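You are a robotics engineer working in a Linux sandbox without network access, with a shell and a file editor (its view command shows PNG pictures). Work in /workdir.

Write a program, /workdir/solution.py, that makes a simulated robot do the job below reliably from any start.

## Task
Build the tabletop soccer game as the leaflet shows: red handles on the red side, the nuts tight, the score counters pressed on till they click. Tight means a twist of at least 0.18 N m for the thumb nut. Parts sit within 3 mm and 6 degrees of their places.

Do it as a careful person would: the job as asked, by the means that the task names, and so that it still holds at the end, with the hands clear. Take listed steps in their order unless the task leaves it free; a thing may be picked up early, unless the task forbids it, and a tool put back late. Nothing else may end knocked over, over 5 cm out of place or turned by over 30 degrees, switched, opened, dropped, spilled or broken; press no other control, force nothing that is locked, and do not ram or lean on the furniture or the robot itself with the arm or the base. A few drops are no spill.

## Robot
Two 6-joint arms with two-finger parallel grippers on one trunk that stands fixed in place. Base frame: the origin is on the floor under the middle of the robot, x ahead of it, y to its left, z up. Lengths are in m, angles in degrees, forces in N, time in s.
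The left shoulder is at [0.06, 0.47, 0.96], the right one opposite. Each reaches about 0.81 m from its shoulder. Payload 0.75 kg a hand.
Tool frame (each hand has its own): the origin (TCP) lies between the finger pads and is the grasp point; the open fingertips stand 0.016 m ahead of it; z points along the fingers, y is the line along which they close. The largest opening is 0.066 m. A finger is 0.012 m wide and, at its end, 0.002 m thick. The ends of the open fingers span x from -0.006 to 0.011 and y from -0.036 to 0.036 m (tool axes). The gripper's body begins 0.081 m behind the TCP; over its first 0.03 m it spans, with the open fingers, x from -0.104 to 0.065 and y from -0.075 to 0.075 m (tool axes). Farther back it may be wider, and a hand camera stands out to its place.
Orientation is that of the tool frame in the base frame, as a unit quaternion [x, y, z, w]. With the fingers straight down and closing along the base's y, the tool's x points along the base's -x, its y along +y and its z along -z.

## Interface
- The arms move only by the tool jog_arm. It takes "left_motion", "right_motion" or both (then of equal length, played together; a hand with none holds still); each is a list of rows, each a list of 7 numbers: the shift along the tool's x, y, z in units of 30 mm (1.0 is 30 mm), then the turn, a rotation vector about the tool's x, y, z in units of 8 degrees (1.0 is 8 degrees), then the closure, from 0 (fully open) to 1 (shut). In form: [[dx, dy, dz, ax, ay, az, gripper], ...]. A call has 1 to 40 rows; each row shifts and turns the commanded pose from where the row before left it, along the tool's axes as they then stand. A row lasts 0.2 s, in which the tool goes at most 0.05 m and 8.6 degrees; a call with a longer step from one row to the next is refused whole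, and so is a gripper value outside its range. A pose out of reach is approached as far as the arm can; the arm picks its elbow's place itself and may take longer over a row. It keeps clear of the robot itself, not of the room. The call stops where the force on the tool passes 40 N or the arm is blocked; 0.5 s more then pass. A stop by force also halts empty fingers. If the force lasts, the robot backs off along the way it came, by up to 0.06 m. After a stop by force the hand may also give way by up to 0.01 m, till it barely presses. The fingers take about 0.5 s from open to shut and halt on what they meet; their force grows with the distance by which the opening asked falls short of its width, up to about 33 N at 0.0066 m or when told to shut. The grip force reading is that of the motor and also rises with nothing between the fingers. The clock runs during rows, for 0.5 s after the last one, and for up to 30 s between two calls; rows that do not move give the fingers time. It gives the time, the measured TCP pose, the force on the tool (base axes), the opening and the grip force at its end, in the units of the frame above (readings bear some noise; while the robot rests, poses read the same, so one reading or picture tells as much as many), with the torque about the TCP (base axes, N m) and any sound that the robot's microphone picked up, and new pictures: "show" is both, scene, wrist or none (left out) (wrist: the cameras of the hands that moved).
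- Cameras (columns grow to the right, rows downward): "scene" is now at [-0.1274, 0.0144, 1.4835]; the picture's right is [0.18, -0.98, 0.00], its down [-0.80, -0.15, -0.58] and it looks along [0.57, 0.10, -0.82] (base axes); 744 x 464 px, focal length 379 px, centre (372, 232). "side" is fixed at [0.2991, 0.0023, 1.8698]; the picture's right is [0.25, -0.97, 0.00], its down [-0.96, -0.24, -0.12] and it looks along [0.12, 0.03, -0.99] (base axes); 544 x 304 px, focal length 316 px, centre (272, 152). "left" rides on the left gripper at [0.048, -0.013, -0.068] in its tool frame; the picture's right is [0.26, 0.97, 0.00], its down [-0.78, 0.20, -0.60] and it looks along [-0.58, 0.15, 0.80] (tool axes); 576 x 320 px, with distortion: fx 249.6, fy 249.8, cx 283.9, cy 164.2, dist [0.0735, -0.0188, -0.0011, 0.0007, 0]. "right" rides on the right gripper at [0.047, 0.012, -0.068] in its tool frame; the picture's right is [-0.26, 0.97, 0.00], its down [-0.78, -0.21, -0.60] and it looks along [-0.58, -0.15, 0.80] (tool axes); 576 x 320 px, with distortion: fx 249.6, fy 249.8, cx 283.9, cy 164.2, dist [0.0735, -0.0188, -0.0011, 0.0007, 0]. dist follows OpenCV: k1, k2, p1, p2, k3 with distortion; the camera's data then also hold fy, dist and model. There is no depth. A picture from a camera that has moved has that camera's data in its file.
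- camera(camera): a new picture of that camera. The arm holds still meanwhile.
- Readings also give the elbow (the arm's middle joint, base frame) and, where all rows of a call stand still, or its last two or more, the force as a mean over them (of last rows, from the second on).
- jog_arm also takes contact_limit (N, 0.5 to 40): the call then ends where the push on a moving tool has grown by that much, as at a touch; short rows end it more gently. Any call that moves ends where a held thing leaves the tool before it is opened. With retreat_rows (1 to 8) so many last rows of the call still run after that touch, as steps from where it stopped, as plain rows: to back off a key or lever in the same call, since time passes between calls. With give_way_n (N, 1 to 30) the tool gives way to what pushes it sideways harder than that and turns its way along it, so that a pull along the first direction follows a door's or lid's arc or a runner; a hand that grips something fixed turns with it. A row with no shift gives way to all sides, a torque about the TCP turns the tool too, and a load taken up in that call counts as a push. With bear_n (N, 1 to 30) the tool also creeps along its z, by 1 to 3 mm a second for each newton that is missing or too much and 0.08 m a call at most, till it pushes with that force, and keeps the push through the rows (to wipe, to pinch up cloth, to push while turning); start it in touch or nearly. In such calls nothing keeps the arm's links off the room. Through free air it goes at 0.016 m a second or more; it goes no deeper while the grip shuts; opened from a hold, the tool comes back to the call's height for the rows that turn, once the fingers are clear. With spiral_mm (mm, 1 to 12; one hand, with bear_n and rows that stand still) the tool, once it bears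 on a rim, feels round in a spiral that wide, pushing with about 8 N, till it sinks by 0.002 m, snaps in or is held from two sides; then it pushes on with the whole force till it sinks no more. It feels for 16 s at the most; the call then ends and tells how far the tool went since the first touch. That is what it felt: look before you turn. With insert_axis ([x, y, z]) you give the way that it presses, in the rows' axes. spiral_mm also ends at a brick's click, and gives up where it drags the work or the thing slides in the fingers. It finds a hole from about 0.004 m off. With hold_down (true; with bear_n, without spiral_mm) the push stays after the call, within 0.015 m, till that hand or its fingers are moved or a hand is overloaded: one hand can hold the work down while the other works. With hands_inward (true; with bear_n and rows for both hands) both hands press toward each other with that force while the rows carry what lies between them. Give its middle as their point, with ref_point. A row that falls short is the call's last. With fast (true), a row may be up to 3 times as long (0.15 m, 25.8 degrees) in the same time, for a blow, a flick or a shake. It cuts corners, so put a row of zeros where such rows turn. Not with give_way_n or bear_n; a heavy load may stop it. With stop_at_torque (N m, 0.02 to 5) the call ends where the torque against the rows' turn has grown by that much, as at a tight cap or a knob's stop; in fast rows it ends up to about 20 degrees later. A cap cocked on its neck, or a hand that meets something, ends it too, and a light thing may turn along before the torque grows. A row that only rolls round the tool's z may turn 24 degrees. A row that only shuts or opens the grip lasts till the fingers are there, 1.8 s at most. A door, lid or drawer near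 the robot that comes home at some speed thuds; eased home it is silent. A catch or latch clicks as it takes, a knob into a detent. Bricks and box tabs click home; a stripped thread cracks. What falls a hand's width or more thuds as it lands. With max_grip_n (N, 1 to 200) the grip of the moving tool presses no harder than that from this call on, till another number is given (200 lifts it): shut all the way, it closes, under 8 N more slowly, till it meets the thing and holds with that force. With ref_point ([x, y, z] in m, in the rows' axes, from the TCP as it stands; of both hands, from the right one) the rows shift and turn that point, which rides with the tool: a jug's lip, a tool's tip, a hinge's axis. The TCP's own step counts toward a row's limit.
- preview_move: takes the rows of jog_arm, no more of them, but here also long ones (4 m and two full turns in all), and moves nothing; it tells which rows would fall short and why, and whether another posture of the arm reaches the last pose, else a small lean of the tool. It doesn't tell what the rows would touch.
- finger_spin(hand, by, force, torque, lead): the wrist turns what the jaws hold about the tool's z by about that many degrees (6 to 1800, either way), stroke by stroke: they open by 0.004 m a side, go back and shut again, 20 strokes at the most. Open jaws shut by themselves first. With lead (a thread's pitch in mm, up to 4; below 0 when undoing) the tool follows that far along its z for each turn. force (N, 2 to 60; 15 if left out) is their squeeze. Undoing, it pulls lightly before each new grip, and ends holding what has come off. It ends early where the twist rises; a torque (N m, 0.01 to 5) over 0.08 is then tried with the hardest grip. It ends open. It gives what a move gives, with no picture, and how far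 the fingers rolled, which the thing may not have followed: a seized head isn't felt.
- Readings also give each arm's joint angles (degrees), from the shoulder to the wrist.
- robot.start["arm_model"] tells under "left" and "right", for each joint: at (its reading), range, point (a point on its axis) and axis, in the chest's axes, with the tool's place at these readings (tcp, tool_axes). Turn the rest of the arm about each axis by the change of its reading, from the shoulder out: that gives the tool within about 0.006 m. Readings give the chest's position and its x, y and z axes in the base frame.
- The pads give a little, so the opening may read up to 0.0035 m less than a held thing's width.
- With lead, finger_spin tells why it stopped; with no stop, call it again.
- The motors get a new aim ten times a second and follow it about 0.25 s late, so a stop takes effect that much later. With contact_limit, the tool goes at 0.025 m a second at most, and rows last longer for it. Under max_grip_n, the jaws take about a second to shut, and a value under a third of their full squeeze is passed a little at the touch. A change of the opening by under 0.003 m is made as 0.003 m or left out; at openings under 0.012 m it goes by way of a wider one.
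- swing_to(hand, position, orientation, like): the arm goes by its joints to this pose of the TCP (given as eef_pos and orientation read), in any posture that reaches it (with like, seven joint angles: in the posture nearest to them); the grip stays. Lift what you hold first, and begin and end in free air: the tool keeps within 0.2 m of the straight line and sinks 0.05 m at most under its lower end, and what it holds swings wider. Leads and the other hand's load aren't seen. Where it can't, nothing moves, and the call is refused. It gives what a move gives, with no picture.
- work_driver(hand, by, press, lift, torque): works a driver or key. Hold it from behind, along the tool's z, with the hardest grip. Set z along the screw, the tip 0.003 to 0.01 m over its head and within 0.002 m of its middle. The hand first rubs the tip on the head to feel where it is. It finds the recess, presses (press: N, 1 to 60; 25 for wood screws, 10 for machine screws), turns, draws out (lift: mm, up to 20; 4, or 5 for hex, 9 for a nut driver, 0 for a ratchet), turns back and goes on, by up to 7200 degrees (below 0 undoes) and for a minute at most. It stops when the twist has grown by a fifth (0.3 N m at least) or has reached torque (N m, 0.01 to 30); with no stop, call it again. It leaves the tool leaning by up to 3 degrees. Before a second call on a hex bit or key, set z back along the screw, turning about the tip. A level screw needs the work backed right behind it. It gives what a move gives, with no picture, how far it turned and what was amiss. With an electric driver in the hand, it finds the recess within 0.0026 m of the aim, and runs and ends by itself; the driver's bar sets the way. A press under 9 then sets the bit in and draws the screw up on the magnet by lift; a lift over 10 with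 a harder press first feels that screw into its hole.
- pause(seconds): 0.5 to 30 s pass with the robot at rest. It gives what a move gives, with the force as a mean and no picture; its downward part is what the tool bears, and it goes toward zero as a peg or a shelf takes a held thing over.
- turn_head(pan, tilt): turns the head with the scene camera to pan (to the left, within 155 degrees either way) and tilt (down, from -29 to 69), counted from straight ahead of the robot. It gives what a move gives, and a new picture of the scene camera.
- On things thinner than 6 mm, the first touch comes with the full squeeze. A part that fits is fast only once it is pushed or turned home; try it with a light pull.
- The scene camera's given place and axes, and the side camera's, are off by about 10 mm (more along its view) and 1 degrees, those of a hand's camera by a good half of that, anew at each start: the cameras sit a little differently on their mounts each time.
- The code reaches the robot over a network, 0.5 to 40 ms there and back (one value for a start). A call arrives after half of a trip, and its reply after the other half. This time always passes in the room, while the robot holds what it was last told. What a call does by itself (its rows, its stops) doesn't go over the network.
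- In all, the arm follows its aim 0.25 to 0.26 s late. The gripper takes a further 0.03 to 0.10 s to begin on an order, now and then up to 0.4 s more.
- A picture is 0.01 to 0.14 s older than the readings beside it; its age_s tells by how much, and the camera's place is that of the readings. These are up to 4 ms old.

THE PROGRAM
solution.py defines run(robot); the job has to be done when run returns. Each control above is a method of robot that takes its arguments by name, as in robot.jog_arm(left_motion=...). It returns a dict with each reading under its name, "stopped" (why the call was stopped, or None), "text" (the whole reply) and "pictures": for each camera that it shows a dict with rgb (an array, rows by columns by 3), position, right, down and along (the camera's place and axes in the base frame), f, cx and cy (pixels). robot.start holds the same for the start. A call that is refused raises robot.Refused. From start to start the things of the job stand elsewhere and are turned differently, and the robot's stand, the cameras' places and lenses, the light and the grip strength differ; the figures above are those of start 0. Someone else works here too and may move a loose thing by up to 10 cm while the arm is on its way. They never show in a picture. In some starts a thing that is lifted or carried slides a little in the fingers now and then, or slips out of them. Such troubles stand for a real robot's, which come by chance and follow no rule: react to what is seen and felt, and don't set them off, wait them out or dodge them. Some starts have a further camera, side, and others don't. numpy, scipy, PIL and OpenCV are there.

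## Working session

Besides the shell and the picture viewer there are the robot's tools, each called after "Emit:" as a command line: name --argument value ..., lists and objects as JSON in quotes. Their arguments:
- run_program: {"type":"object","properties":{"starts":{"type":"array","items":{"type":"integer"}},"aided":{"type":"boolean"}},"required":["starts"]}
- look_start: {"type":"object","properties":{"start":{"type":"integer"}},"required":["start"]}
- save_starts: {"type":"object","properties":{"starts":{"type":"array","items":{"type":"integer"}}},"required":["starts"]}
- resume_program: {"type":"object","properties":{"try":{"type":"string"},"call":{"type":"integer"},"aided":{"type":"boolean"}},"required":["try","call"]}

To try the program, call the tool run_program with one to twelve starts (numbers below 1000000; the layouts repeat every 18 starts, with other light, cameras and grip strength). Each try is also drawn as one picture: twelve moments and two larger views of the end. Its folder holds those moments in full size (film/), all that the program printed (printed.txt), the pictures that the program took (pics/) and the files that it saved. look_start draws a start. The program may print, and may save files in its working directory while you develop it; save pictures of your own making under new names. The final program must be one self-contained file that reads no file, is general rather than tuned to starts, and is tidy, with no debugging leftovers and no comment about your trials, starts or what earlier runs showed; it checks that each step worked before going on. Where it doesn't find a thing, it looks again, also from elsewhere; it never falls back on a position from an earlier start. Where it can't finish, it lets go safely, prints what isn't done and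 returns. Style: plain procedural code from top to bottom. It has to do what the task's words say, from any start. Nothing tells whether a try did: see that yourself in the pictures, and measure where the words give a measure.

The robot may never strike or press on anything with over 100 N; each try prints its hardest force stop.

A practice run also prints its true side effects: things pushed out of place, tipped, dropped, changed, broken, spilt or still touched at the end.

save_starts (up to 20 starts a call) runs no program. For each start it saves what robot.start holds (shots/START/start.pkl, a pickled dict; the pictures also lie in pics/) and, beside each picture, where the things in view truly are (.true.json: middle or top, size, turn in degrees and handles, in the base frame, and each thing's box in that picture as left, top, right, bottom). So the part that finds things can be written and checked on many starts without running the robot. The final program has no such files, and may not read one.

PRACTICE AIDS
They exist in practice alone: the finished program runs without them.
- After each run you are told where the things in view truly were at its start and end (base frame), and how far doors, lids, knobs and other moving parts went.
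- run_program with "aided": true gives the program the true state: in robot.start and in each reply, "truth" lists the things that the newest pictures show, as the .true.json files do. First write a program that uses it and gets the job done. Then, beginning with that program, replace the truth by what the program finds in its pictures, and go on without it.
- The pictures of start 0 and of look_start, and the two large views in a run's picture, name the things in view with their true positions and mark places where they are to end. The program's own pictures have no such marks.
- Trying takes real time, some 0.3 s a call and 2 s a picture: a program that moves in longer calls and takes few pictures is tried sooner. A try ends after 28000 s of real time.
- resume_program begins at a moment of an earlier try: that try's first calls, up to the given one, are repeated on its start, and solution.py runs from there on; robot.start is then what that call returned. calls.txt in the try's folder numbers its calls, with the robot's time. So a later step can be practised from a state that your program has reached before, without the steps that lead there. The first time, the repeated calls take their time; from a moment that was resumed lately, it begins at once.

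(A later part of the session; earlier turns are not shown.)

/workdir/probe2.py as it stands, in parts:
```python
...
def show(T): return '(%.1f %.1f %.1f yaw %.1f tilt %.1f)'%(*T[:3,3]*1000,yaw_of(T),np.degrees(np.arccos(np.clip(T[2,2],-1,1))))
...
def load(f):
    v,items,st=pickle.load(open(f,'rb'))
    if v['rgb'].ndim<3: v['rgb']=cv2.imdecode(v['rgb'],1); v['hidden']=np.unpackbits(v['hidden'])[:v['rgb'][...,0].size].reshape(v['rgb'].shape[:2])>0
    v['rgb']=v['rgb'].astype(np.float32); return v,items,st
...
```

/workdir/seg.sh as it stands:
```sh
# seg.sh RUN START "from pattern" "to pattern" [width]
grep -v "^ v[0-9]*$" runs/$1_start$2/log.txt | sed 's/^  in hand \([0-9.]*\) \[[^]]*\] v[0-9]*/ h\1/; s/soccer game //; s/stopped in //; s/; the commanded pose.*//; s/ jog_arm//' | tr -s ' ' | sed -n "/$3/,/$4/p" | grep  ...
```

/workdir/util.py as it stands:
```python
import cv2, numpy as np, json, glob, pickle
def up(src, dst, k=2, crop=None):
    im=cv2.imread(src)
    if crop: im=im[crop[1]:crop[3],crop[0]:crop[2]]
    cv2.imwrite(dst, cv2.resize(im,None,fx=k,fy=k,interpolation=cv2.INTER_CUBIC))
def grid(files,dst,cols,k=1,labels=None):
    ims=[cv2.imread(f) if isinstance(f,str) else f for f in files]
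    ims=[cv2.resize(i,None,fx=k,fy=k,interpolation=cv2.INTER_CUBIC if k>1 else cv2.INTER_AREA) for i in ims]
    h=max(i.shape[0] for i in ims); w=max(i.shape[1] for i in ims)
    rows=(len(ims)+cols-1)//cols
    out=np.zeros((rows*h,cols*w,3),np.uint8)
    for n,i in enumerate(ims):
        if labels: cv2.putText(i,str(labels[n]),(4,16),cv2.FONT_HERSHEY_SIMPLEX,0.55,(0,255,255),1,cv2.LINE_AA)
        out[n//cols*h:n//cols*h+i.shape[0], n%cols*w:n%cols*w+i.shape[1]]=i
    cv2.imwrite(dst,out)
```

```bash
cd /workdir && sh seg.sh 039 0 "checkpoint nut_1" "seating nut 2: across 0" 200 | head -50; echo; echo ======12; sh seg.sh 039 12 "checkpoint blue_counter" "zzz" 200 | grep -v "^ h1\|try \[\|feel" | head -90
```

```text
== checkpoint nut_1 call 975 clock 1864.9 cpu 285
look nut 2 1.59 (548.1 -150.4 749.4 yaw 112.4 tilt 1.6)
seating nut 2: across 90.3 above -71.5
plan nut 2 right 0.7 0.0 9 10 w27 (521.7 -65.4 820.0 yaw 43.5 tilt 0.0) True
 hover 1.57 [ 0. -0.4 -0.3 -1.2 0.3 0. ]
 down [-0.3 -0.7 -1.9 -0.1 0.2 -0.2] [0.7, 0.6, -1.1]
 shut 0.0256 [1.2, 0.7, 0.1]
 h1.61 box 1.61 [-0.4 -0.1 -0.2 -0.2 -0.1 0.4]
 h1.42 box 1.63 [0.3 0.4 0.2 0. 0. 0. ]
 feel 14.6/-1 drift [3.4 2.6]
 h1.62 box 1.53 [-0.4 -0. 0. 0. 0. -0. ]
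 try [-0.1 -3.5] landed [ 30.7 -10. 0. ] bias [-23.7 0.9 29. ] [ 1.1 -2.1 0. ]
 feel -5.0/0 -6.9/0 -5.5/2 drift [-3. -2.9]
 h1.59 box 1.44 [ 0.5 0.3 -0.4 0.2 -0.1 0. ]
 try [0. 0.] landed [-6.3 4.3 -9.2] bias [-23.7 0.9 29. ] [-1.1 0.8 -0.1]
 TRUE 1009 thumb nut [ 0.51 -0.09 0.85] -24.0 1 moved 105
 TRUE 1010 thumb nut [ 0.5 -0.09 0.85] -27.0 0 moved 4
 TRUE 1016 thumb nut [ 0.5 -0.09 0.84] -101.0 1 moved 4
 stroke 25 borne -0.03 -3 -4 -3 -6 -7 -4 -5 -4 | 0.0256 [-0.2 0.4 -1.9 -0.1 0.2 0.3]
 TRUE 1018 thumb nut [ 0.5 -0.09 0.84] -117.0 1 moved 5
 TRUE 1019 thumb nut [ 0.5 -0.09 0.76] -117.0 0 moved 44
 seen nut 2 1.47 (505.9 -94.6 751.4 yaw -97.5 tilt 4.2) [ -3. -2. -94.]
look nut 2 1.47 (505.9 -94.6 751.4 yaw -97.5 tilt 4.2)
 seen box 1.69 (480.1 77.8 739.8 yaw 73.9 tilt 0.1) [ 1. -0. 0.]
 seen nut 2 1.49 (507.0 -94.3 750.7 yaw -97.6 tilt 1.6) [ 1. 0. -1.]
look nut 2 1.49 (507.0 -94.3 750.7 yaw -97.6 tilt 1.6)
seating nut 2: across 33.8 above -69.1
plan nut 2 right 2.1 0.2 20 20 w27 (524.0 -64.8 820.0 yaw 74.0 tilt 0.0) True
 hover 1.37 [-0.8 0.7 -0.5 0.4 0.4 -0. ]
 down [-0.1 0.6 -0.5 0.3 0. -0. ] [2.3, 1.6, -0.4]
 shut 0.0259 [7.3, 3.5, 1.0]
 h1.63 box 1.51 [-1.3 -0.2 0.1 -0.1 -0. -0. ]
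 h1.54 box 1.46 [ 0.1 -0.1 0.1 -0.1 -0.1 -0. ]
 feel 1.9/-0 -0.5/0 0.8/10 2.0/10 drift [1.3 0.5]
 h1.52 box 1.39 [-0.1 -0.3 0.1 0.1 -0. 0.1]
 try [ 1.2 -3.3] landed [ 3.5 -4. 0. ] bias [-0.3 -0.1 0.3] [0.4 0. 0.2]
 feel -2.1/1 -1.6/3 -0.4/2 -1.2/2 0.0/3 1.3/4 2.3/4 3.4/8 drift [ 0.3 -0.1]
 h1.68 box 1.42 [ 0. 0.1 0. -0. 0. 0.1]
 try [0. 0.] landed [-0. -0.2 -3.3] bias [-0.3 -0.1 0.3] [-1.1 -0.2 -0.2]
 TRUE 1066 thumb nut [ 0.52 -0.06 0.83] -108.0 0 moved 34
 stroke 34 borne -0.01 -7 -1 -7 -4 7 | 0.0256 [-0.5 -0.3 1. 0.2 -0.4 0.6]
look nut 2 1.49 (521.7 -65.5 826.6 yaw 106.4 tilt 2.1)
 seen box 1.56 (479.3 77.7 739.9 yaw 73.7 tilt 0.1) [ 0. 0. -0.]
seating nut 2: across 0.5 above 6.7

======12
== checkpoint blue_counter call 2027 clock 3228.7 cpu 347
look red counter 1.16 (347.1 -188.6 756.5 yaw 6.3 tilt 91.6)
seating red counter: across 95.7 above -78.2
plan red counter right 9.6 0.2 28 30 w60 (345.6 -206.2 756.1 yaw 149.2 tilt 90.0) False
 hover 1.22 [-1.8 1.1 -0.8 0.5 2.4 -0.5]
 down [ 0.7 -1.4 -1.4 -0.1 0.3 -0.1] [1.6, -2.1, 3.5]
 shut 0.0594 [2.5, -1.2, 4.0]
 set down 5.2
 TRUE 2056 red score counter [ 0.36 -0.2 0.76] 175.0 90 moved 36
look red counter 1.1 (347.0 -203.6 755.5 yaw -144.1 tilt 91.7)
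 seen box 1.44 (368.1 36.1 740.7 yaw 87.9 tilt 0.2) [0. 0. 1.]
look box 1.44 (368.1 36.1 740.7 yaw 87.9 tilt 0.2)
seating red counter: across 114.0 above -80.1
plan red counter right 5.5 0.0 42 50 w60 (357.4 -260.7 748.3 yaw 147.9 tilt 0.0) False
 hover 1.11 [-0.3 1.2 -1.2 1.3 -0.6 0.4]
 down [ 0.7 0.7 0.4 0.8 -0.1 0.2] [1.7, 1.2, 0.1]
 shut 0.0592 [0.9, 0.7, 1.2]
 set down 5.5
 TRUE 2085 red score counter [ 0.36 -0.26 0.76] 148.0 0 moved 54
look red counter 1.17 (358.0 -259.5 747.1 yaw 147.5 tilt 0.9)
 seen box 1.29 (367.5 35.9 740.4 yaw 88.1 tilt 0.3) [-1. -0. 0.]
look box 1.29 (367.5 35.9 740.4 yaw 88.1 tilt 0.3)
seating red counter: across 166.0 above -66.5
plan red counter right 0.0 0.0 1 0 w16 (362.8 -108.0 814.0 yaw -91.9 tilt 0.0) True
 hover 1.15 [-0.2 1.9 -0.4 0.5 -0.4 0.4]
 down [-0.2 1. -0.4 0. -0. -0. ] [-1.5, -1.1, 0.2]
 shut 0.0148 [-1.2, -1.8, -0.2]
 goal 1.71 [ 0.6 -0.3 2.1 -0.1 0.1 -0. ]
 goal 1.68 [ 0.1 0.7 -0.3 -0. 0. -0.1]
 goal 1.39 [ 0.6 -0.3 -0. 0. 0. -0. ]
 goal 1.46 [-0.9 -0.8 0. 0. -0. -0.1]
 press 2 [-0.3, -0.7, 5.4] [-0.1 0.6 -0.4]
 press 4 [1.1, 0.7, 7.6] [-0.1 0.6 -0.5]
 press 6 [0.2, -0.4, 9.5] [ 0. 0.7 -0.5]
 press 8 [-0.5, -0.7, 12.1] [ 0.5 1.1 -0.7]
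 press 10 [-0.6, -0.5, 16.6] [ 0.7 1.4 -0.8]
 press 12 [-2.0, -2.1, 19.7] [ 0.8 1.8 -0.8]
 press 14 [-2.7, -3.2, 19.8] [ 1. 1.9 -0.8]
 [2135] ['heard: snap']
 press 16 [-3.7, -6.1, 19.0] [ 0.8 1.9 -1.8]
 TRUE 2137 red score counter [ 0.36 -0.1 0.83] -91.0 0 moved 109
look red counter 1.13 (361.0 -107.0 815.4 yaw -91.5 tilt 0.8)
 seen box 1.5 (366.2 36.7 740.1 yaw 87.9 tilt 1.0) [ 1. -1. -0.]
seating red counter: across 1.6 above 3.5
 press 4 [1.0, 1.5, 2.2] [ 0.3 0.5 -1.8]
 press 8 [-0.9, -0.4, 7.9] [ 0.3 0.3 -4.2]
 press 12 [-2.4, -1.7, 14.2] [ 0.5 0.8 -4.3]
 press 16 [-4.5, -2.6, 21.5] [ 1. 1.9 -4. ]
 press 20 [-4.3, -5.1, 25.0] [ 1.2 2.2 -4. ]
 TRUE 2153 thumb nut [0.45 0.16 0.83] 134.0 0 moved 4
 press 24 [-7.9, -10.0, 29.9] [ 1.5 2.5 -4.2]
 press 28 [-10.2, -12.4, 30.8] [ 1.8 2.6 -4.2]
 [2155] ['row 1 (right hand): the force on the tool passed its limit at 45 N (the readings are from after the']
look red counter 1.08 (362.4 -106.7 814.4 yaw -91.3 tilt 1.1)
 seen box 1.43 (366.0 37.8 738.9 yaw 88.2 tilt 0.1) [-0. 1. -1.]
seating red counter: across 1.3 above 1.6
plan red counter right 0.0 0.0 1 0 w16 (361.4 -106.1 814.0 yaw -91.8 tilt 0.0) True
 hover 1.18 [ 0.1 0.2 -0.8 0.9 -0.1 0.1]
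 down [-1.1 -0. -0.5 -0.2 0.2 -0. ] [-0.3, -2.7, 0.1]
 shut 0.0148 [2.4, 2.9, 1.3]
 TRUE 2172 red goal [ 0.36 -0.1 0.81] 88.0 0 moved 23
 TRUE 2173 red goal [ 0.36 -0.1 0.84] 88.0 0 moved 29
 goal 1.35 [ 0.1 -4.6 0.1 0.2 0. -0. ]
 TRUE 2175 red goal [ 0.36 -0.11 0.82] 88.0 1 moved 10
 goal 1.34 [ 1.6 1.2 -0.1 -0. 0.1 0.4]
 TRUE 2177 red goal [ 0.36 -0.1 0.8 ] 88.0 2 moved 9
 TRUE 2181 red goal [ 0.36 -0.1 0.8 ] 88.0 2 moved 4
 TRUE 2184 red goal [ 0.36 -0.1 0.79] 88.0 2 moved 4
 goal 1.26 [-0.8 3. 0.2 -0.1 0. 0. ]
 goal 1.53 [-1.6 0.5 -0.1 -0. 0.3 -0.6]
 TRUE 2204 red goal [ 0.36 -0.1 0.79] 87.0 0 moved 4
 TRUE 2204 thumb nut [ 0.28 -0.08 0.83] -146.0 0 moved 4
 TRUE 2206 red goal [ 0.36 -0.1 0.79] 87.0 0 moved 4
 goal 1.49 [-0.2 0.2 -0.3 0. 0. -0.1]
 TRUE 2212 red keeper rod [ 0.38 -0.06 0.79] 87.0 11 moved 6
 TRUE 2212 blue striker rod [0.34 0.01 0.79] -93.0 11 moved 4
 TRUE 2212 red striker rod [0.39 0.07 0.79] 87.0 11 moved 4
 TRUE 2212 red goal [ 0.35 -0.1 0.79] 87.0 1 moved 5
 TRUE 2212 top rail [0.28 0.04 0.81] 87.0 0 moved 4
 TRUE 2212 thumb nut [ 0.28 -0.08 0.83] -147.0 0 moved 6
 TRUE 2212 thumb nut [ 0.44 -0.09 0.83] 112.0 0 moved 7
 TRUE 2215 box [0.36 0.04 0.78] 87.0 0 moved 4
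 goal 1.37 [ 0.1 0.1 -0.1 -0. 0. 0. ]
 TRUE 2222 blue keeper rod [0.35 0.14 0.79] -93.0 11 moved 5
 TRUE 2222 top rail [0.44 0.03 0.81] 87.0 0 moved 4
 TRUE 2222 thumb nut [0.29 0.17 0.83] -63.0 0 moved 4
 TRUE 2223 thumb nut [0.45 0.16 0.83] 132.0 0 moved 4
 TRUE 2227 red goal [ 0.35 -0.1 0.79] 86.0 0 moved 4
 goal 1.43 [ 0. 0.6 -0.1 -0. -0. 0.1]
 TRUE 2230 thumb nut [ 0.43 -0.09 0.83] 111.0 0 moved 4
```

```bash
cd /workdir && grep -n "feel 14.6" -B8 -A8 runs/039_start0/log.txt | cut -c1-160; cat > t_j.py <<'E'
from dev import *
for n in sys.argv[2:]:
  for f in sorted(glob.glob('runs/%s/view_%03d*'%(sys.argv[1],int(n)))):
    v,items,st=load(f); print(os.path.basename(f),v['joints'],show(v['tool']))
E
sed -n 985,1012p runs/039_start0/calls.txt | cut -c1-250
```

```text
452-  hover 1.57 [ 0.  -0.4 -0.3 -1.2  0.3  0. ]
453- v163
454-  down [-0.3 -0.7 -1.9 -0.1  0.2 -0.2] [0.7, 0.6, -1.1]
455-  shut 0.0256 [1.2, 0.7, 0.1]
456-  in hand 1.61 [-0.1  0.1  0.2  0.  -0.8  0. ] v164  box 1.61 [-0.4 -0.1 -0.2 -0.2 -0.1  0.4]
457- v165
458-  in hand 1.42 [-0.2  0.   0.  -0.1 -0.6 -0.2] v166  box 1.63 [0.3 0.4 0.2 0.  0.  0. ]
459- v167
460:    feel 14.6/-1 drift [3.4 2.6]
461-  in hand 1.62 [ 0.2 -0.  -0.  -0.   0.5  0.1] v168  box 1.53 [-0.4 -0.   0.   0.   0.  -0. ]
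462- v169
463-  try [-0.1 -3.5] landed [ 30.7 -10.    0. ] bias [-23.7   0.9  29. ] [ 1.1 -2.1  0. ]
464-    feel -5.0/0 -6.9/0 -5.5/2 drift [-3.  -2.9]
465-  in hand 1.59 [ 0.1 -0.  -0.   0.1  0.2  0.3] v170  box 1.44 [ 0.5  0.3 -0.4  0.2 -0.1  0. ]
466- v171
467-  try [0. 0.] landed [-6.3  4.3 -9.2] bias [-23.7   0.9  29. ] [-1.1  0.8 -0.1]
468-   TRUE 1009 thumb nut [ 0.51 -0.09  0.85] -24.0 1 moved 105
985 1890.3 s jog_arm
986 1891.8 s jog_arm
987 1894.2 s jog_arm
988 1898.5 s jog_arm
989 1899.3 s jog_arm
990 1902.2 s jog_arm
991 1902.9 s jog_arm
992 1905.7 s jog_arm
993 1907.2 s jog_arm
994 1908.8 s jog_arm
995 1910.3 s jog_arm
996 1911.3 s jog_arm
997 1912.1 s jog_arm
998 1913.9 s jog_arm
999 1915.4 s jog_arm
1000 1917.5 s jog_arm
1001 1919.1 s jog_arm
1002 1920.7 s jog_arm
1003 1922.3 s jog_arm
1004 1923.0 s jog_arm
1005 1923.8 s jog_arm
1006 1924.5 s jog_arm
1007 1925.2 s jog_arm
1008 1927.2 s jog_arm
1009 1928.0 s jog_arm
1010 1928.7 s jog_arm
1011 1929.4 s jog_arm
1012 1930.2 s jog_arm
```

```bash
cd /workdir; ls; wc -l src/*.py
```

```text
cache
cal14.pkl
dev.py
e1.py
e2.py
ed.py
geo.py
lg.sh
m_0.py
m_box.py
m_x.py
main.py
mem.log
mk.sh
mkcache.py
old
pics
probe2.py
runs
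seg.sh
shapefit.py
shots
solution.py
src
st_enter.py
start0
sum.sh
t.py
t_box.py
t_fake.py
t_j.py
t_plan.py
t_r15.py
t_survey.py
t_twin.py
truth.py
util.py
v
vv.py
zoom.py
   140 src/a_geometry.py
   240 src/b_arms.py
   258 src/c_vision.py
   206 src/d_parts.py
   239 src/e_seeing.py
   260 src/f_moving.py
   112 src/g_box.py
   176 src/h_planning.py
   164 src/i_handling.py
   265 src/j_fitting.py
   154 src/k_job.py
  2214 total
```

```bash
cd /workdir; cat src/a_geometry.py src/b_arms.py
```

```text
import cv2
import numpy as np
from scipy.optimize import least_squares
from scipy.spatial import ConvexHull
from scipy.spatial.transform import Rotation

MM = 0.001
DEG = np.pi / 180
UP = np.array([0.0, 0.0, 1.0])


# ---------------------------------------------------------------- poses (4 x 4 matrices, also in stacks)

def pose(p=(0, 0, 0), R=np.eye(3)):
    p, R = np.asarray(p, float), np.asarray(R, float)
    T = np.zeros(np.broadcast_shapes(p.shape[:-1], R.shape[:-2]) + (4, 4))
    T[..., :3, :3], T[..., :3, 3], T[..., 3, 3] = R, p, 1
    return T


def rotation(vector):
    vector = np.asarray(vector, float)
    return Rotation.from_rotvec(vector.reshape(-1, 3)).as_matrix().reshape(vector.shape[:-1] + (3, 3))


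def turn(axis, degrees):
    """A pose that turns about 'x', 'y', 'z' or a unit vector."""
    axis = np.eye(3)["xyz".index(axis)] if isinstance(axis, str) else np.asarray(axis)
    return pose(R=rotation(np.asarray(degrees)[..., None] * DEG * axis))


def shift(x=0.0, y=0.0, z=0.0):
    return pose(np.stack(np.broadcast_arrays(x, y, z), -1))


def inverse(T):
    R = np.swapaxes(T[..., :3, :3], -1, -2)
    return pose(-(R @ T[..., :3, 3:])[..., 0], R)


def apply(T, points):
    """Points (n x 3) under a pose, or under each pose of a stack."""
    points = np.asarray(points, float)
    if points.ndim == 1:
        return T[..., :3, :3] @ points + T[..., :3, 3]
    return points @ np.swapaxes(T[..., :3, :3], -1, -2) + T[..., None, :3, 3]


def turn_of(T):
    """The rotation vector of a pose, in degrees."""
    return Rotation.from_matrix(T[:3, :3]).as_rotvec() / DEG


def nudged(T, x):
    """T shifted by x[:3] (mm) and turned about its own origin by x[3:] (degrees), both in the outer axes."""
    x = np.asarray(x, float)
    return pose(T[..., :3, 3] + x[..., :3] * MM, rotation(x[..., 3:] * DEG) @ T[..., :3, :3])


def nudge_between(A, B):
    """The x for which nudged(A, x) is B."""
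    return np.r_[(B[:3, 3] - A[:3, 3]) / MM, turn_of(B @ inverse(A))]


def yaw_of(T):
    return np.arctan2(T[..., 1, 0], T[..., 0, 0]) / DEG


def wrapped(degrees):
    return (degrees + 180) % 360 - 180


def length(v):
    return np.linalg.norm(v, axis=-1)


def ramp(x, zero_at, one_at):
    return np.clip((x - zero_at) / (one_at - zero_at), 0, 1)


# ---------------------------------------------------------------- solids made of coloured convex pieces (mm)

def block(x0, x1, y0, y1, z0, z1):
    return np.array([[x, y, z] for x in (x0, x1) for y in (y0, y1) for z in (z0, z1)], float)


def prism(outline, axis, start, end):
    return np.array([np.insert(np.array(p, float), axis, t) for p in outline for t in (start, end)])


def lathe(profile, axis=2, at=(0, 0, 0), sides=16):
    """A turned piece; the profile lists (place along the axis, radius)."""
    angles = np.arange(sides) * 2 * np.pi / sides
    return np.array([np.insert([r * np.cos(a), r * np.sin(a)], axis, h) for h, r in profile for a in angles]) + at


def solid(pieces, step=2.0, rounding=0.0):
    """Face planes, corners and points along the edges of a list of (colour, corners). The edges of thick pieces are rounded."""
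    planes, first, corners, marks = [], [], [], []
    for colour, points in pieces:
        points = np.asarray(points, float) * MM
        radius = rounding * MM * (colour != "other" and np.ptp(points, axis=0).min() > 2 * MM)
        hull = ConvexHull(points)
        faces, face = np.unique(np.round(hull.equations, 6) + 0.0, axis=0, return_inverse=True)
        face = face.ravel()
        first.append(len(planes))
        planes += list(faces)
        corners.append(points[hull.vertices])
        for s, neighbours in enumerate(hull.neighbors):
            for j, t in enumerate(neighbours):
                n1, n2 = faces[face[s], :3], faces[face[t], :3]
                a, b = points[np.delete(hull.simplices[s], j)]
                span = length(b - a)
                if t > s and n1 @ n2 < 0.9999 and span > 0.5 * MM:
                    count = max(1, round(span / MM / step))
                    along = (np.arange(count)[:, None] + 0.5) / count
                    marks.append(np.c_[a + (b - a) * along, np.tile(np.r_[(b - a) / span, n1, n2, radius], (count, 1))])
    marks = np.vstack(marks)
    return dict(planes=np.array(planes, np.float32), first=np.array(first), corners=corners,
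                colours=np.array([COLOURS.index(c) for c, _ in pieces] + [-1]),
                p=marks[:, :3], tangent=marks[:, 3:6], n1=marks[:, 6:9], n2=marks[:, 9:12], radius=marks[:, 12:])


def cast(model, C, rays):
    """Depth, colour and face normal met by camera rays; C is the solid's pose in the camera."""
    planes = model["planes"]
    slope = planes[:, :3] @ (rays @ C[:3, :3]).T.astype(np.float32)
    slope[np.abs(slope) < 1e-9] = 1e-9
    t = -(planes[:, :3] @ inverse(C)[:3, 3] + planes[:, 3]).astype(np.float32)[:, None] / slope
    entries = np.where(slope < 0, t, -np.inf)
    near = np.maximum.reduceat(entries, model["first"])
    far = np.minimum.reduceat(np.where(slope > 0, t, np.inf), model["first"])
    near = np.where((near <= far) & (near > 0), near, np.inf)
    piece, depth = near.argmin(0), near.min(0)
    owner = np.searchsorted(model["first"], np.arange(len(planes)), "right") - 1
    face = np.where(owner[:, None] == piece, entries, -np.inf).argmax(0)
    return depth, model["colours"][np.where(np.isfinite(depth), piece, -1)], planes[face, :3]


COLOURS = ["red", "blue", "yellow", "green", "brown", "tan", "cream", "black", "other"]


# ---------------------------------------------------------------- the arms

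TABLE = 0.74
HANDS = ("left", "right")
SIDE = {"left": 1, "right": -1}
OPEN = 0.066
UPPER_ARM, FOREARM, WRIST_TO_TCP = np.hypot(0.06, 0.3), 0.3, 0.2
ELBOW_BEND = np.arctan2(0.06, 0.3) / DEG

STATE = {}  # the robot, its last reply and what is known about the table
ARMS = {}   # for each hand: the commanded pose, the grip, what it holds, and its calibration


def shoulder(hand):
    return np.array([0.06, 0.47 * SIDE[hand], 0.96])


def arm_pose(hand, q):
    """The tool's pose at the six moving joints' angles."""
    q = np.asarray(q, float)
    T = pose(shoulder(hand)) @ turn("z", q[..., 0]) @ turn("y", q[..., 1]) @ shift(0.06, 0, 0.3) @ turn("y", q[..., 2])
    return T @ shift(z=FOREARM) @ turn("z", q[..., 3]) @ turn("y", q[..., 4]) @ turn("z", q[..., 5]) @ shift(z=WRIST_TO_TCP)


def arm_joints(hand, T):
    """The joint angles for a pose of the tool; beyond reach, those of the stretched arm."""
    wrist = T[..., :3, 3] - WRIST_TO_TCP * T[..., :3, 2] - shoulder(hand)
    d = np.clip(length(wrist), 0.1, UPPER_ARM + FOREARM - 1e-6)
    swing = np.arctan2(wrist[..., 1], wrist[..., 0]) / DEG
    slope = np.arccos(wrist[..., 2] / length(wrist))
    upper = (slope - np.arccos((UPPER_ARM ** 2 + d * d - FOREARM ** 2) / (2 * UPPER_ARM * d))) / DEG - ELBOW_BEND
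    fore = (slope + np.arccos((FOREARM ** 2 + d * d - UPPER_ARM ** 2) / (2 * FOREARM * d))) / DEG
    M = inverse(turn("z", swing) @ turn("y", fore)) @ T
    return np.stack([swing, upper, fore - upper, np.arctan2(M[..., 1, 2], M[..., 0, 2]) / DEG,
                     np.arccos(M[..., 2, 2].clip(-1, 1)) / DEG, np.arctan2(M[..., 2, 1], -M[..., 2, 0]) / DEG], -1)


def strain(hand, T):
    """0 for a comfortable posture, more near the arm's limits, infinite beyond them."""
    q = joints_for(hand, T)
    margins = np.stack([(68.5 - q[..., 1]) / 18, (q[..., 2] - 24) / 30, (165 - q[..., 2]) / 15, (115 - np.abs(q[..., 3])) / 40,
                        (q[..., 4] - 14) / 16, (120 - q[..., 4]) / 12, (166 - np.abs(q[..., 5])) / 25], -1)
    return np.where(margins.min(-1) > 0, np.square(1 - margins.clip(0, 1)).sum(-1), np.inf)


def call(control, **arguments):
    """Works one of the robot's controls, and keeps its reply and what was heard. Mishaps raise RuntimeError."""
    try:
        STATE["reply"] = getattr(STATE["robot"], control)(**arguments)
    except STATE["robot"].Refused as refusal:
        raise RuntimeError("%s was refused: %s" % (control, refusal))
    STATE["heard"] += "".join(line for line in STATE["reply"]["text"].splitlines() if line.startswith("heard"))
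    return STATE["reply"]


def read_pose(hand):
    reply = STATE["reply"]
    return pose(reply[hand + "_eef_pos"], Rotation.from_quat(reply[hand + "_orientation"]).as_matrix())


def read_joints(hand):
    return arm_joints(hand, read_pose(hand))


def opening(hand):
    return STATE["reply"][hand + "_opening"]


def tool_pose(hand):
    """Where the tool truly is: the readings with the joints' calibrated offsets."""
    return arm_pose(hand, read_joints(hand) + ARMS[hand]["offsets"])


def joints_for(hand, T):
    """The readings at which the tool truly is at T."""
    return arm_joints(hand, T) - ARMS[hand]["offsets"]


def lags(hand, q):
    """Reading minus command of each joint (friction and weight) while its angle grows, and while it shrinks."""
    out = length(apply(arm_pose(hand, q), [0, 0, -0.1])[:2] - shoulder(hand)[:2])
    usual = [[-0.16, 0.2, -0.2, -0.3, -0.15, -0.2], [0.24, 0.2 + 4.4 * out, 0.95, 0.22, 0.4, 0.25]]
    return usual + ARMS[hand]["trim"]


def commands_for(hand, path, rest):
    """Commands that lead each joint through its friction along the path; at rest they lie amid the dead band."""
    arm, commands = ARMS[hand], []
    for q in path:
        moving = np.abs(q - arm["planned"]) > 0.04
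        arm["way"] = np.where(moving, np.sign(q - arm["planned"]), arm["way"])
        arm["planned"] = np.where(moving, q, arm["planned"])
        growing, shrinking = lags(hand, q)
        middle = arm["planned"] - (growing + shrinking) / 2
        commands.append(middle + arm["way"] * (shrinking - growing) / 2)
    if rest:
        commands += [commands[-1]] * 3 + [middle]
    return arm_pose(hand, commands)


def rows_between(A, B, count, closure):
    D = inverse(A) @ B
    steps = [np.eye(4)] + [pose(D[:3, 3] * k / count, rotation(turn_of(D) * DEG * k / count)) for k in range(1, count + 1)]
    steps = [inverse(a) @ b for a, b in zip(steps, steps[1:])]
    return [[*(S[:3, 3] / 0.03), *(turn_of(S) / 8), closure] for S in steps]


def lose_aim(hand):
    """After a control has moved the hand by itself, the command is only known to lie near the reading."""
    q = read_joints(hand)
    ARMS[hand].update(aim=arm_pose(hand, q - lags(hand, q).mean(0)), planned=q, way=np.zeros(6), lost=True)


def command(aims, **options):
    """Plays commanded poses, equally many for each hand given."""
    rows = {hand: [] for hand in aims}
    for step in zip(*aims.values()):
        moves = [inverse(ARMS[hand]["aim"]) @ T for hand, T in zip(aims, step)]
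        only_roll = all(length(D[:3, 3]) + length(D[:2, 2]) < 1e-9 for D in moves)
        count = int(max(max(length(D[:3, 3]) / 0.045, length(turn_of(D)) / (16 if only_roll else 8)) for D in moves)) + 1
        for hand, T in zip(aims, step):
            rows[hand] += rows_between(ARMS[hand]["aim"], T, count, ARMS[hand]["closure"])
            ARMS[hand]["aim"] = T
    for first in range(0, len(rows[hand]), 40):
        reply = call("jog_arm", **{hand + "_motion": rows[hand][first:first + 40] for hand in aims}, **options)
        if reply["stopped"] or "short by" in reply["text"]:
            print([l[:60] for l in reply["text"].splitlines() if "short" in l or l.startswith((hand + "_ft", hand + "_eef"))])  # DEV
            for hand in aims:
                lose_aim(hand)
            raise RuntimeError("the arm was stopped: %s" % (reply["stopped"] or "a row fell short"))


def follow(paths, rest=True, free=True, **options):
    """Leads the hands along paths of joint readings. Free moves teach how far the joints lag."""
    before = {hand: read_joints(hand) for hand in paths}
    for hand in paths:
        if rest:
            ARMS[hand]["planned"] = before[hand]
    command({hand: commands_for(hand, path, rest) for hand, path in paths.items()}, **options)
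    for hand, path in paths.items():
        arm = ARMS[hand]
        if free:
            miss = (read_joints(hand) - arm["planned"]).clip(-0.7, 0.7) * (np.abs(arm["planned"] - before[hand]) > 0.04)
            arm["trim"] = (arm["trim"] + miss * np.where(arm["way"] == [[1], [-1]], 0.7, 0.2)).clip(-2.5, 2.5)
        if rest:
            arm["way"] = np.zeros(6)


def eased(count):
    """Shares of a way that begin and end slowly."""
    u = np.arange(1, count + 1) / count
    return (u + u * u * (3 - 2 * u)) / 2


def line(A, B, step=12 * MM):
    """Poses along the straight way from A to B."""
    x = nudge_between(A, B)
    return nudged(A, eased(int(max(length(x[:3]) * MM / step, length(x[3:]) / 4)) + 1)[:, None] * x)


def raised(T, height):
    return shift(z=height) @ T


def glide(hand, T, step=12 * MM, free=True):
    follow({hand: joints_for(hand, line(tool_pose(hand), T, step))}, free=free)


def settle(hand, T, within=0.7):
    """Brings the tool to T in free air, to within so many mm if it can."""
    for _ in range(4):
        glide(hand, T)
        miss = nudge_between(tool_pose(hand), T)
        if length(miss[:3]) < within and length(miss[3:]) < 0.4 * within:
            break


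def feel(hand, z, give=2.5, step=1.5, first=0):
    """Lowers the tool to the height z in short steps, until it stays behind by about `give` mm (2 to 3 N each). Gives the mm left."""
    start, least = tool_pose(hand), np.inf
    ARMS[hand]["planned"] = read_joints(hand)
    trace = []  # DEV
    way = (start[2, 3] - z) / MM
    for down in np.linspace(min(max(first, step), way), way, int(max(way - max(first, step), 0) / step + 1.9)):
        follow({hand: [joints_for(hand, raised(start, -down * MM))]}, rest=False, free=False)
        behind, push = (tool_pose(hand) - start)[2, 3] / MM + down, STATE["reply"][hand + "_ft_force"][2]
        trace.append("%.1f/%.0f" % (behind, push))  # DEV
        least = min(least, push, 3)
        if behind + np.clip((push - least) / 3, 0, 2.5) > give + 1.5:
            break
    print("    feel", *trace[-8:], "drift", nudge_between(start, tool_pose(hand))[:2].round(1))  # DEV
    return (tool_pose(hand)[2, 3] - z) / MM


def relax(hand):
    """Takes the push off the tool where it stands."""
    ARMS[hand].update(planned=read_joints(hand), way=np.zeros(6))
    follow({hand: [read_joints(hand)]}, rest=False, free=False)


def set_opening(hand, width, force=200):
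    ARMS[hand]["closure"] = float(np.clip(1 - width / OPEN, 0, 1))
    command({hand: [ARMS[hand]["aim"]] * 4}, max_grip_n=force)


def regain_aim(hand):
    """Tells the arm to be where it is, so that its command is known again."""
    for _ in range(3):
        if ARMS[hand]["lost"]:
            lose_aim(hand)
            T = ARMS[hand]["aim"]
            reply = call("swing_to", hand=hand, position=list(T[:3, 3]), orientation=list(Rotation.from_matrix(T[:3, :3]).as_quat()),
                         like=list(STATE["reply"][hand + "_joint angles"]))
            ARMS[hand]["lost"] = bool(reply["stopped"])


def sweep(hand, A, B, fineness=1):
    """Joint angles along the way by the joints from tool pose A to B."""
    a, b = arm_joints(hand, A), arm_joints(hand, B)
    way = length(np.diff(arm_pose(hand, np.linspace(a, b, 9))[:, :3, 3], axis=0)).sum()
    return a + eased(int(fineness * max(way / 0.03, np.abs(b - a).max() / 6)) + 1)[:, None] * (b - a)


def pointing(heading, tilt, roll=0.0):
    """The tool's turn with the fingers leaning by `tilt` toward `heading`, then rolled about their own axis."""
    return turn("z", heading) @ turn("y", 180 - np.asarray(tilt)) @ turn("z", roll)


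def wake(robot):
    STATE.clear()
    STATE.update(robot=robot, reply=robot.start, heard="", front=0.4, letdowns=[])
    for hand in HANDS:
        lens = view_of(robot.start["pictures"][hand])
        mount = inverse(read_pose(hand)) @ lens["T"]
        ARMS[hand] = {"offsets": np.zeros(6), "trim": np.zeros((2, 6)), "given mount": mount, "mount": mount,
                      "lens": dict(K=lens["K"], hidden=lens["hidden"]), "closure": 0.0, "holds": None}
        lose_aim(hand)
        regain_aim(hand)
```

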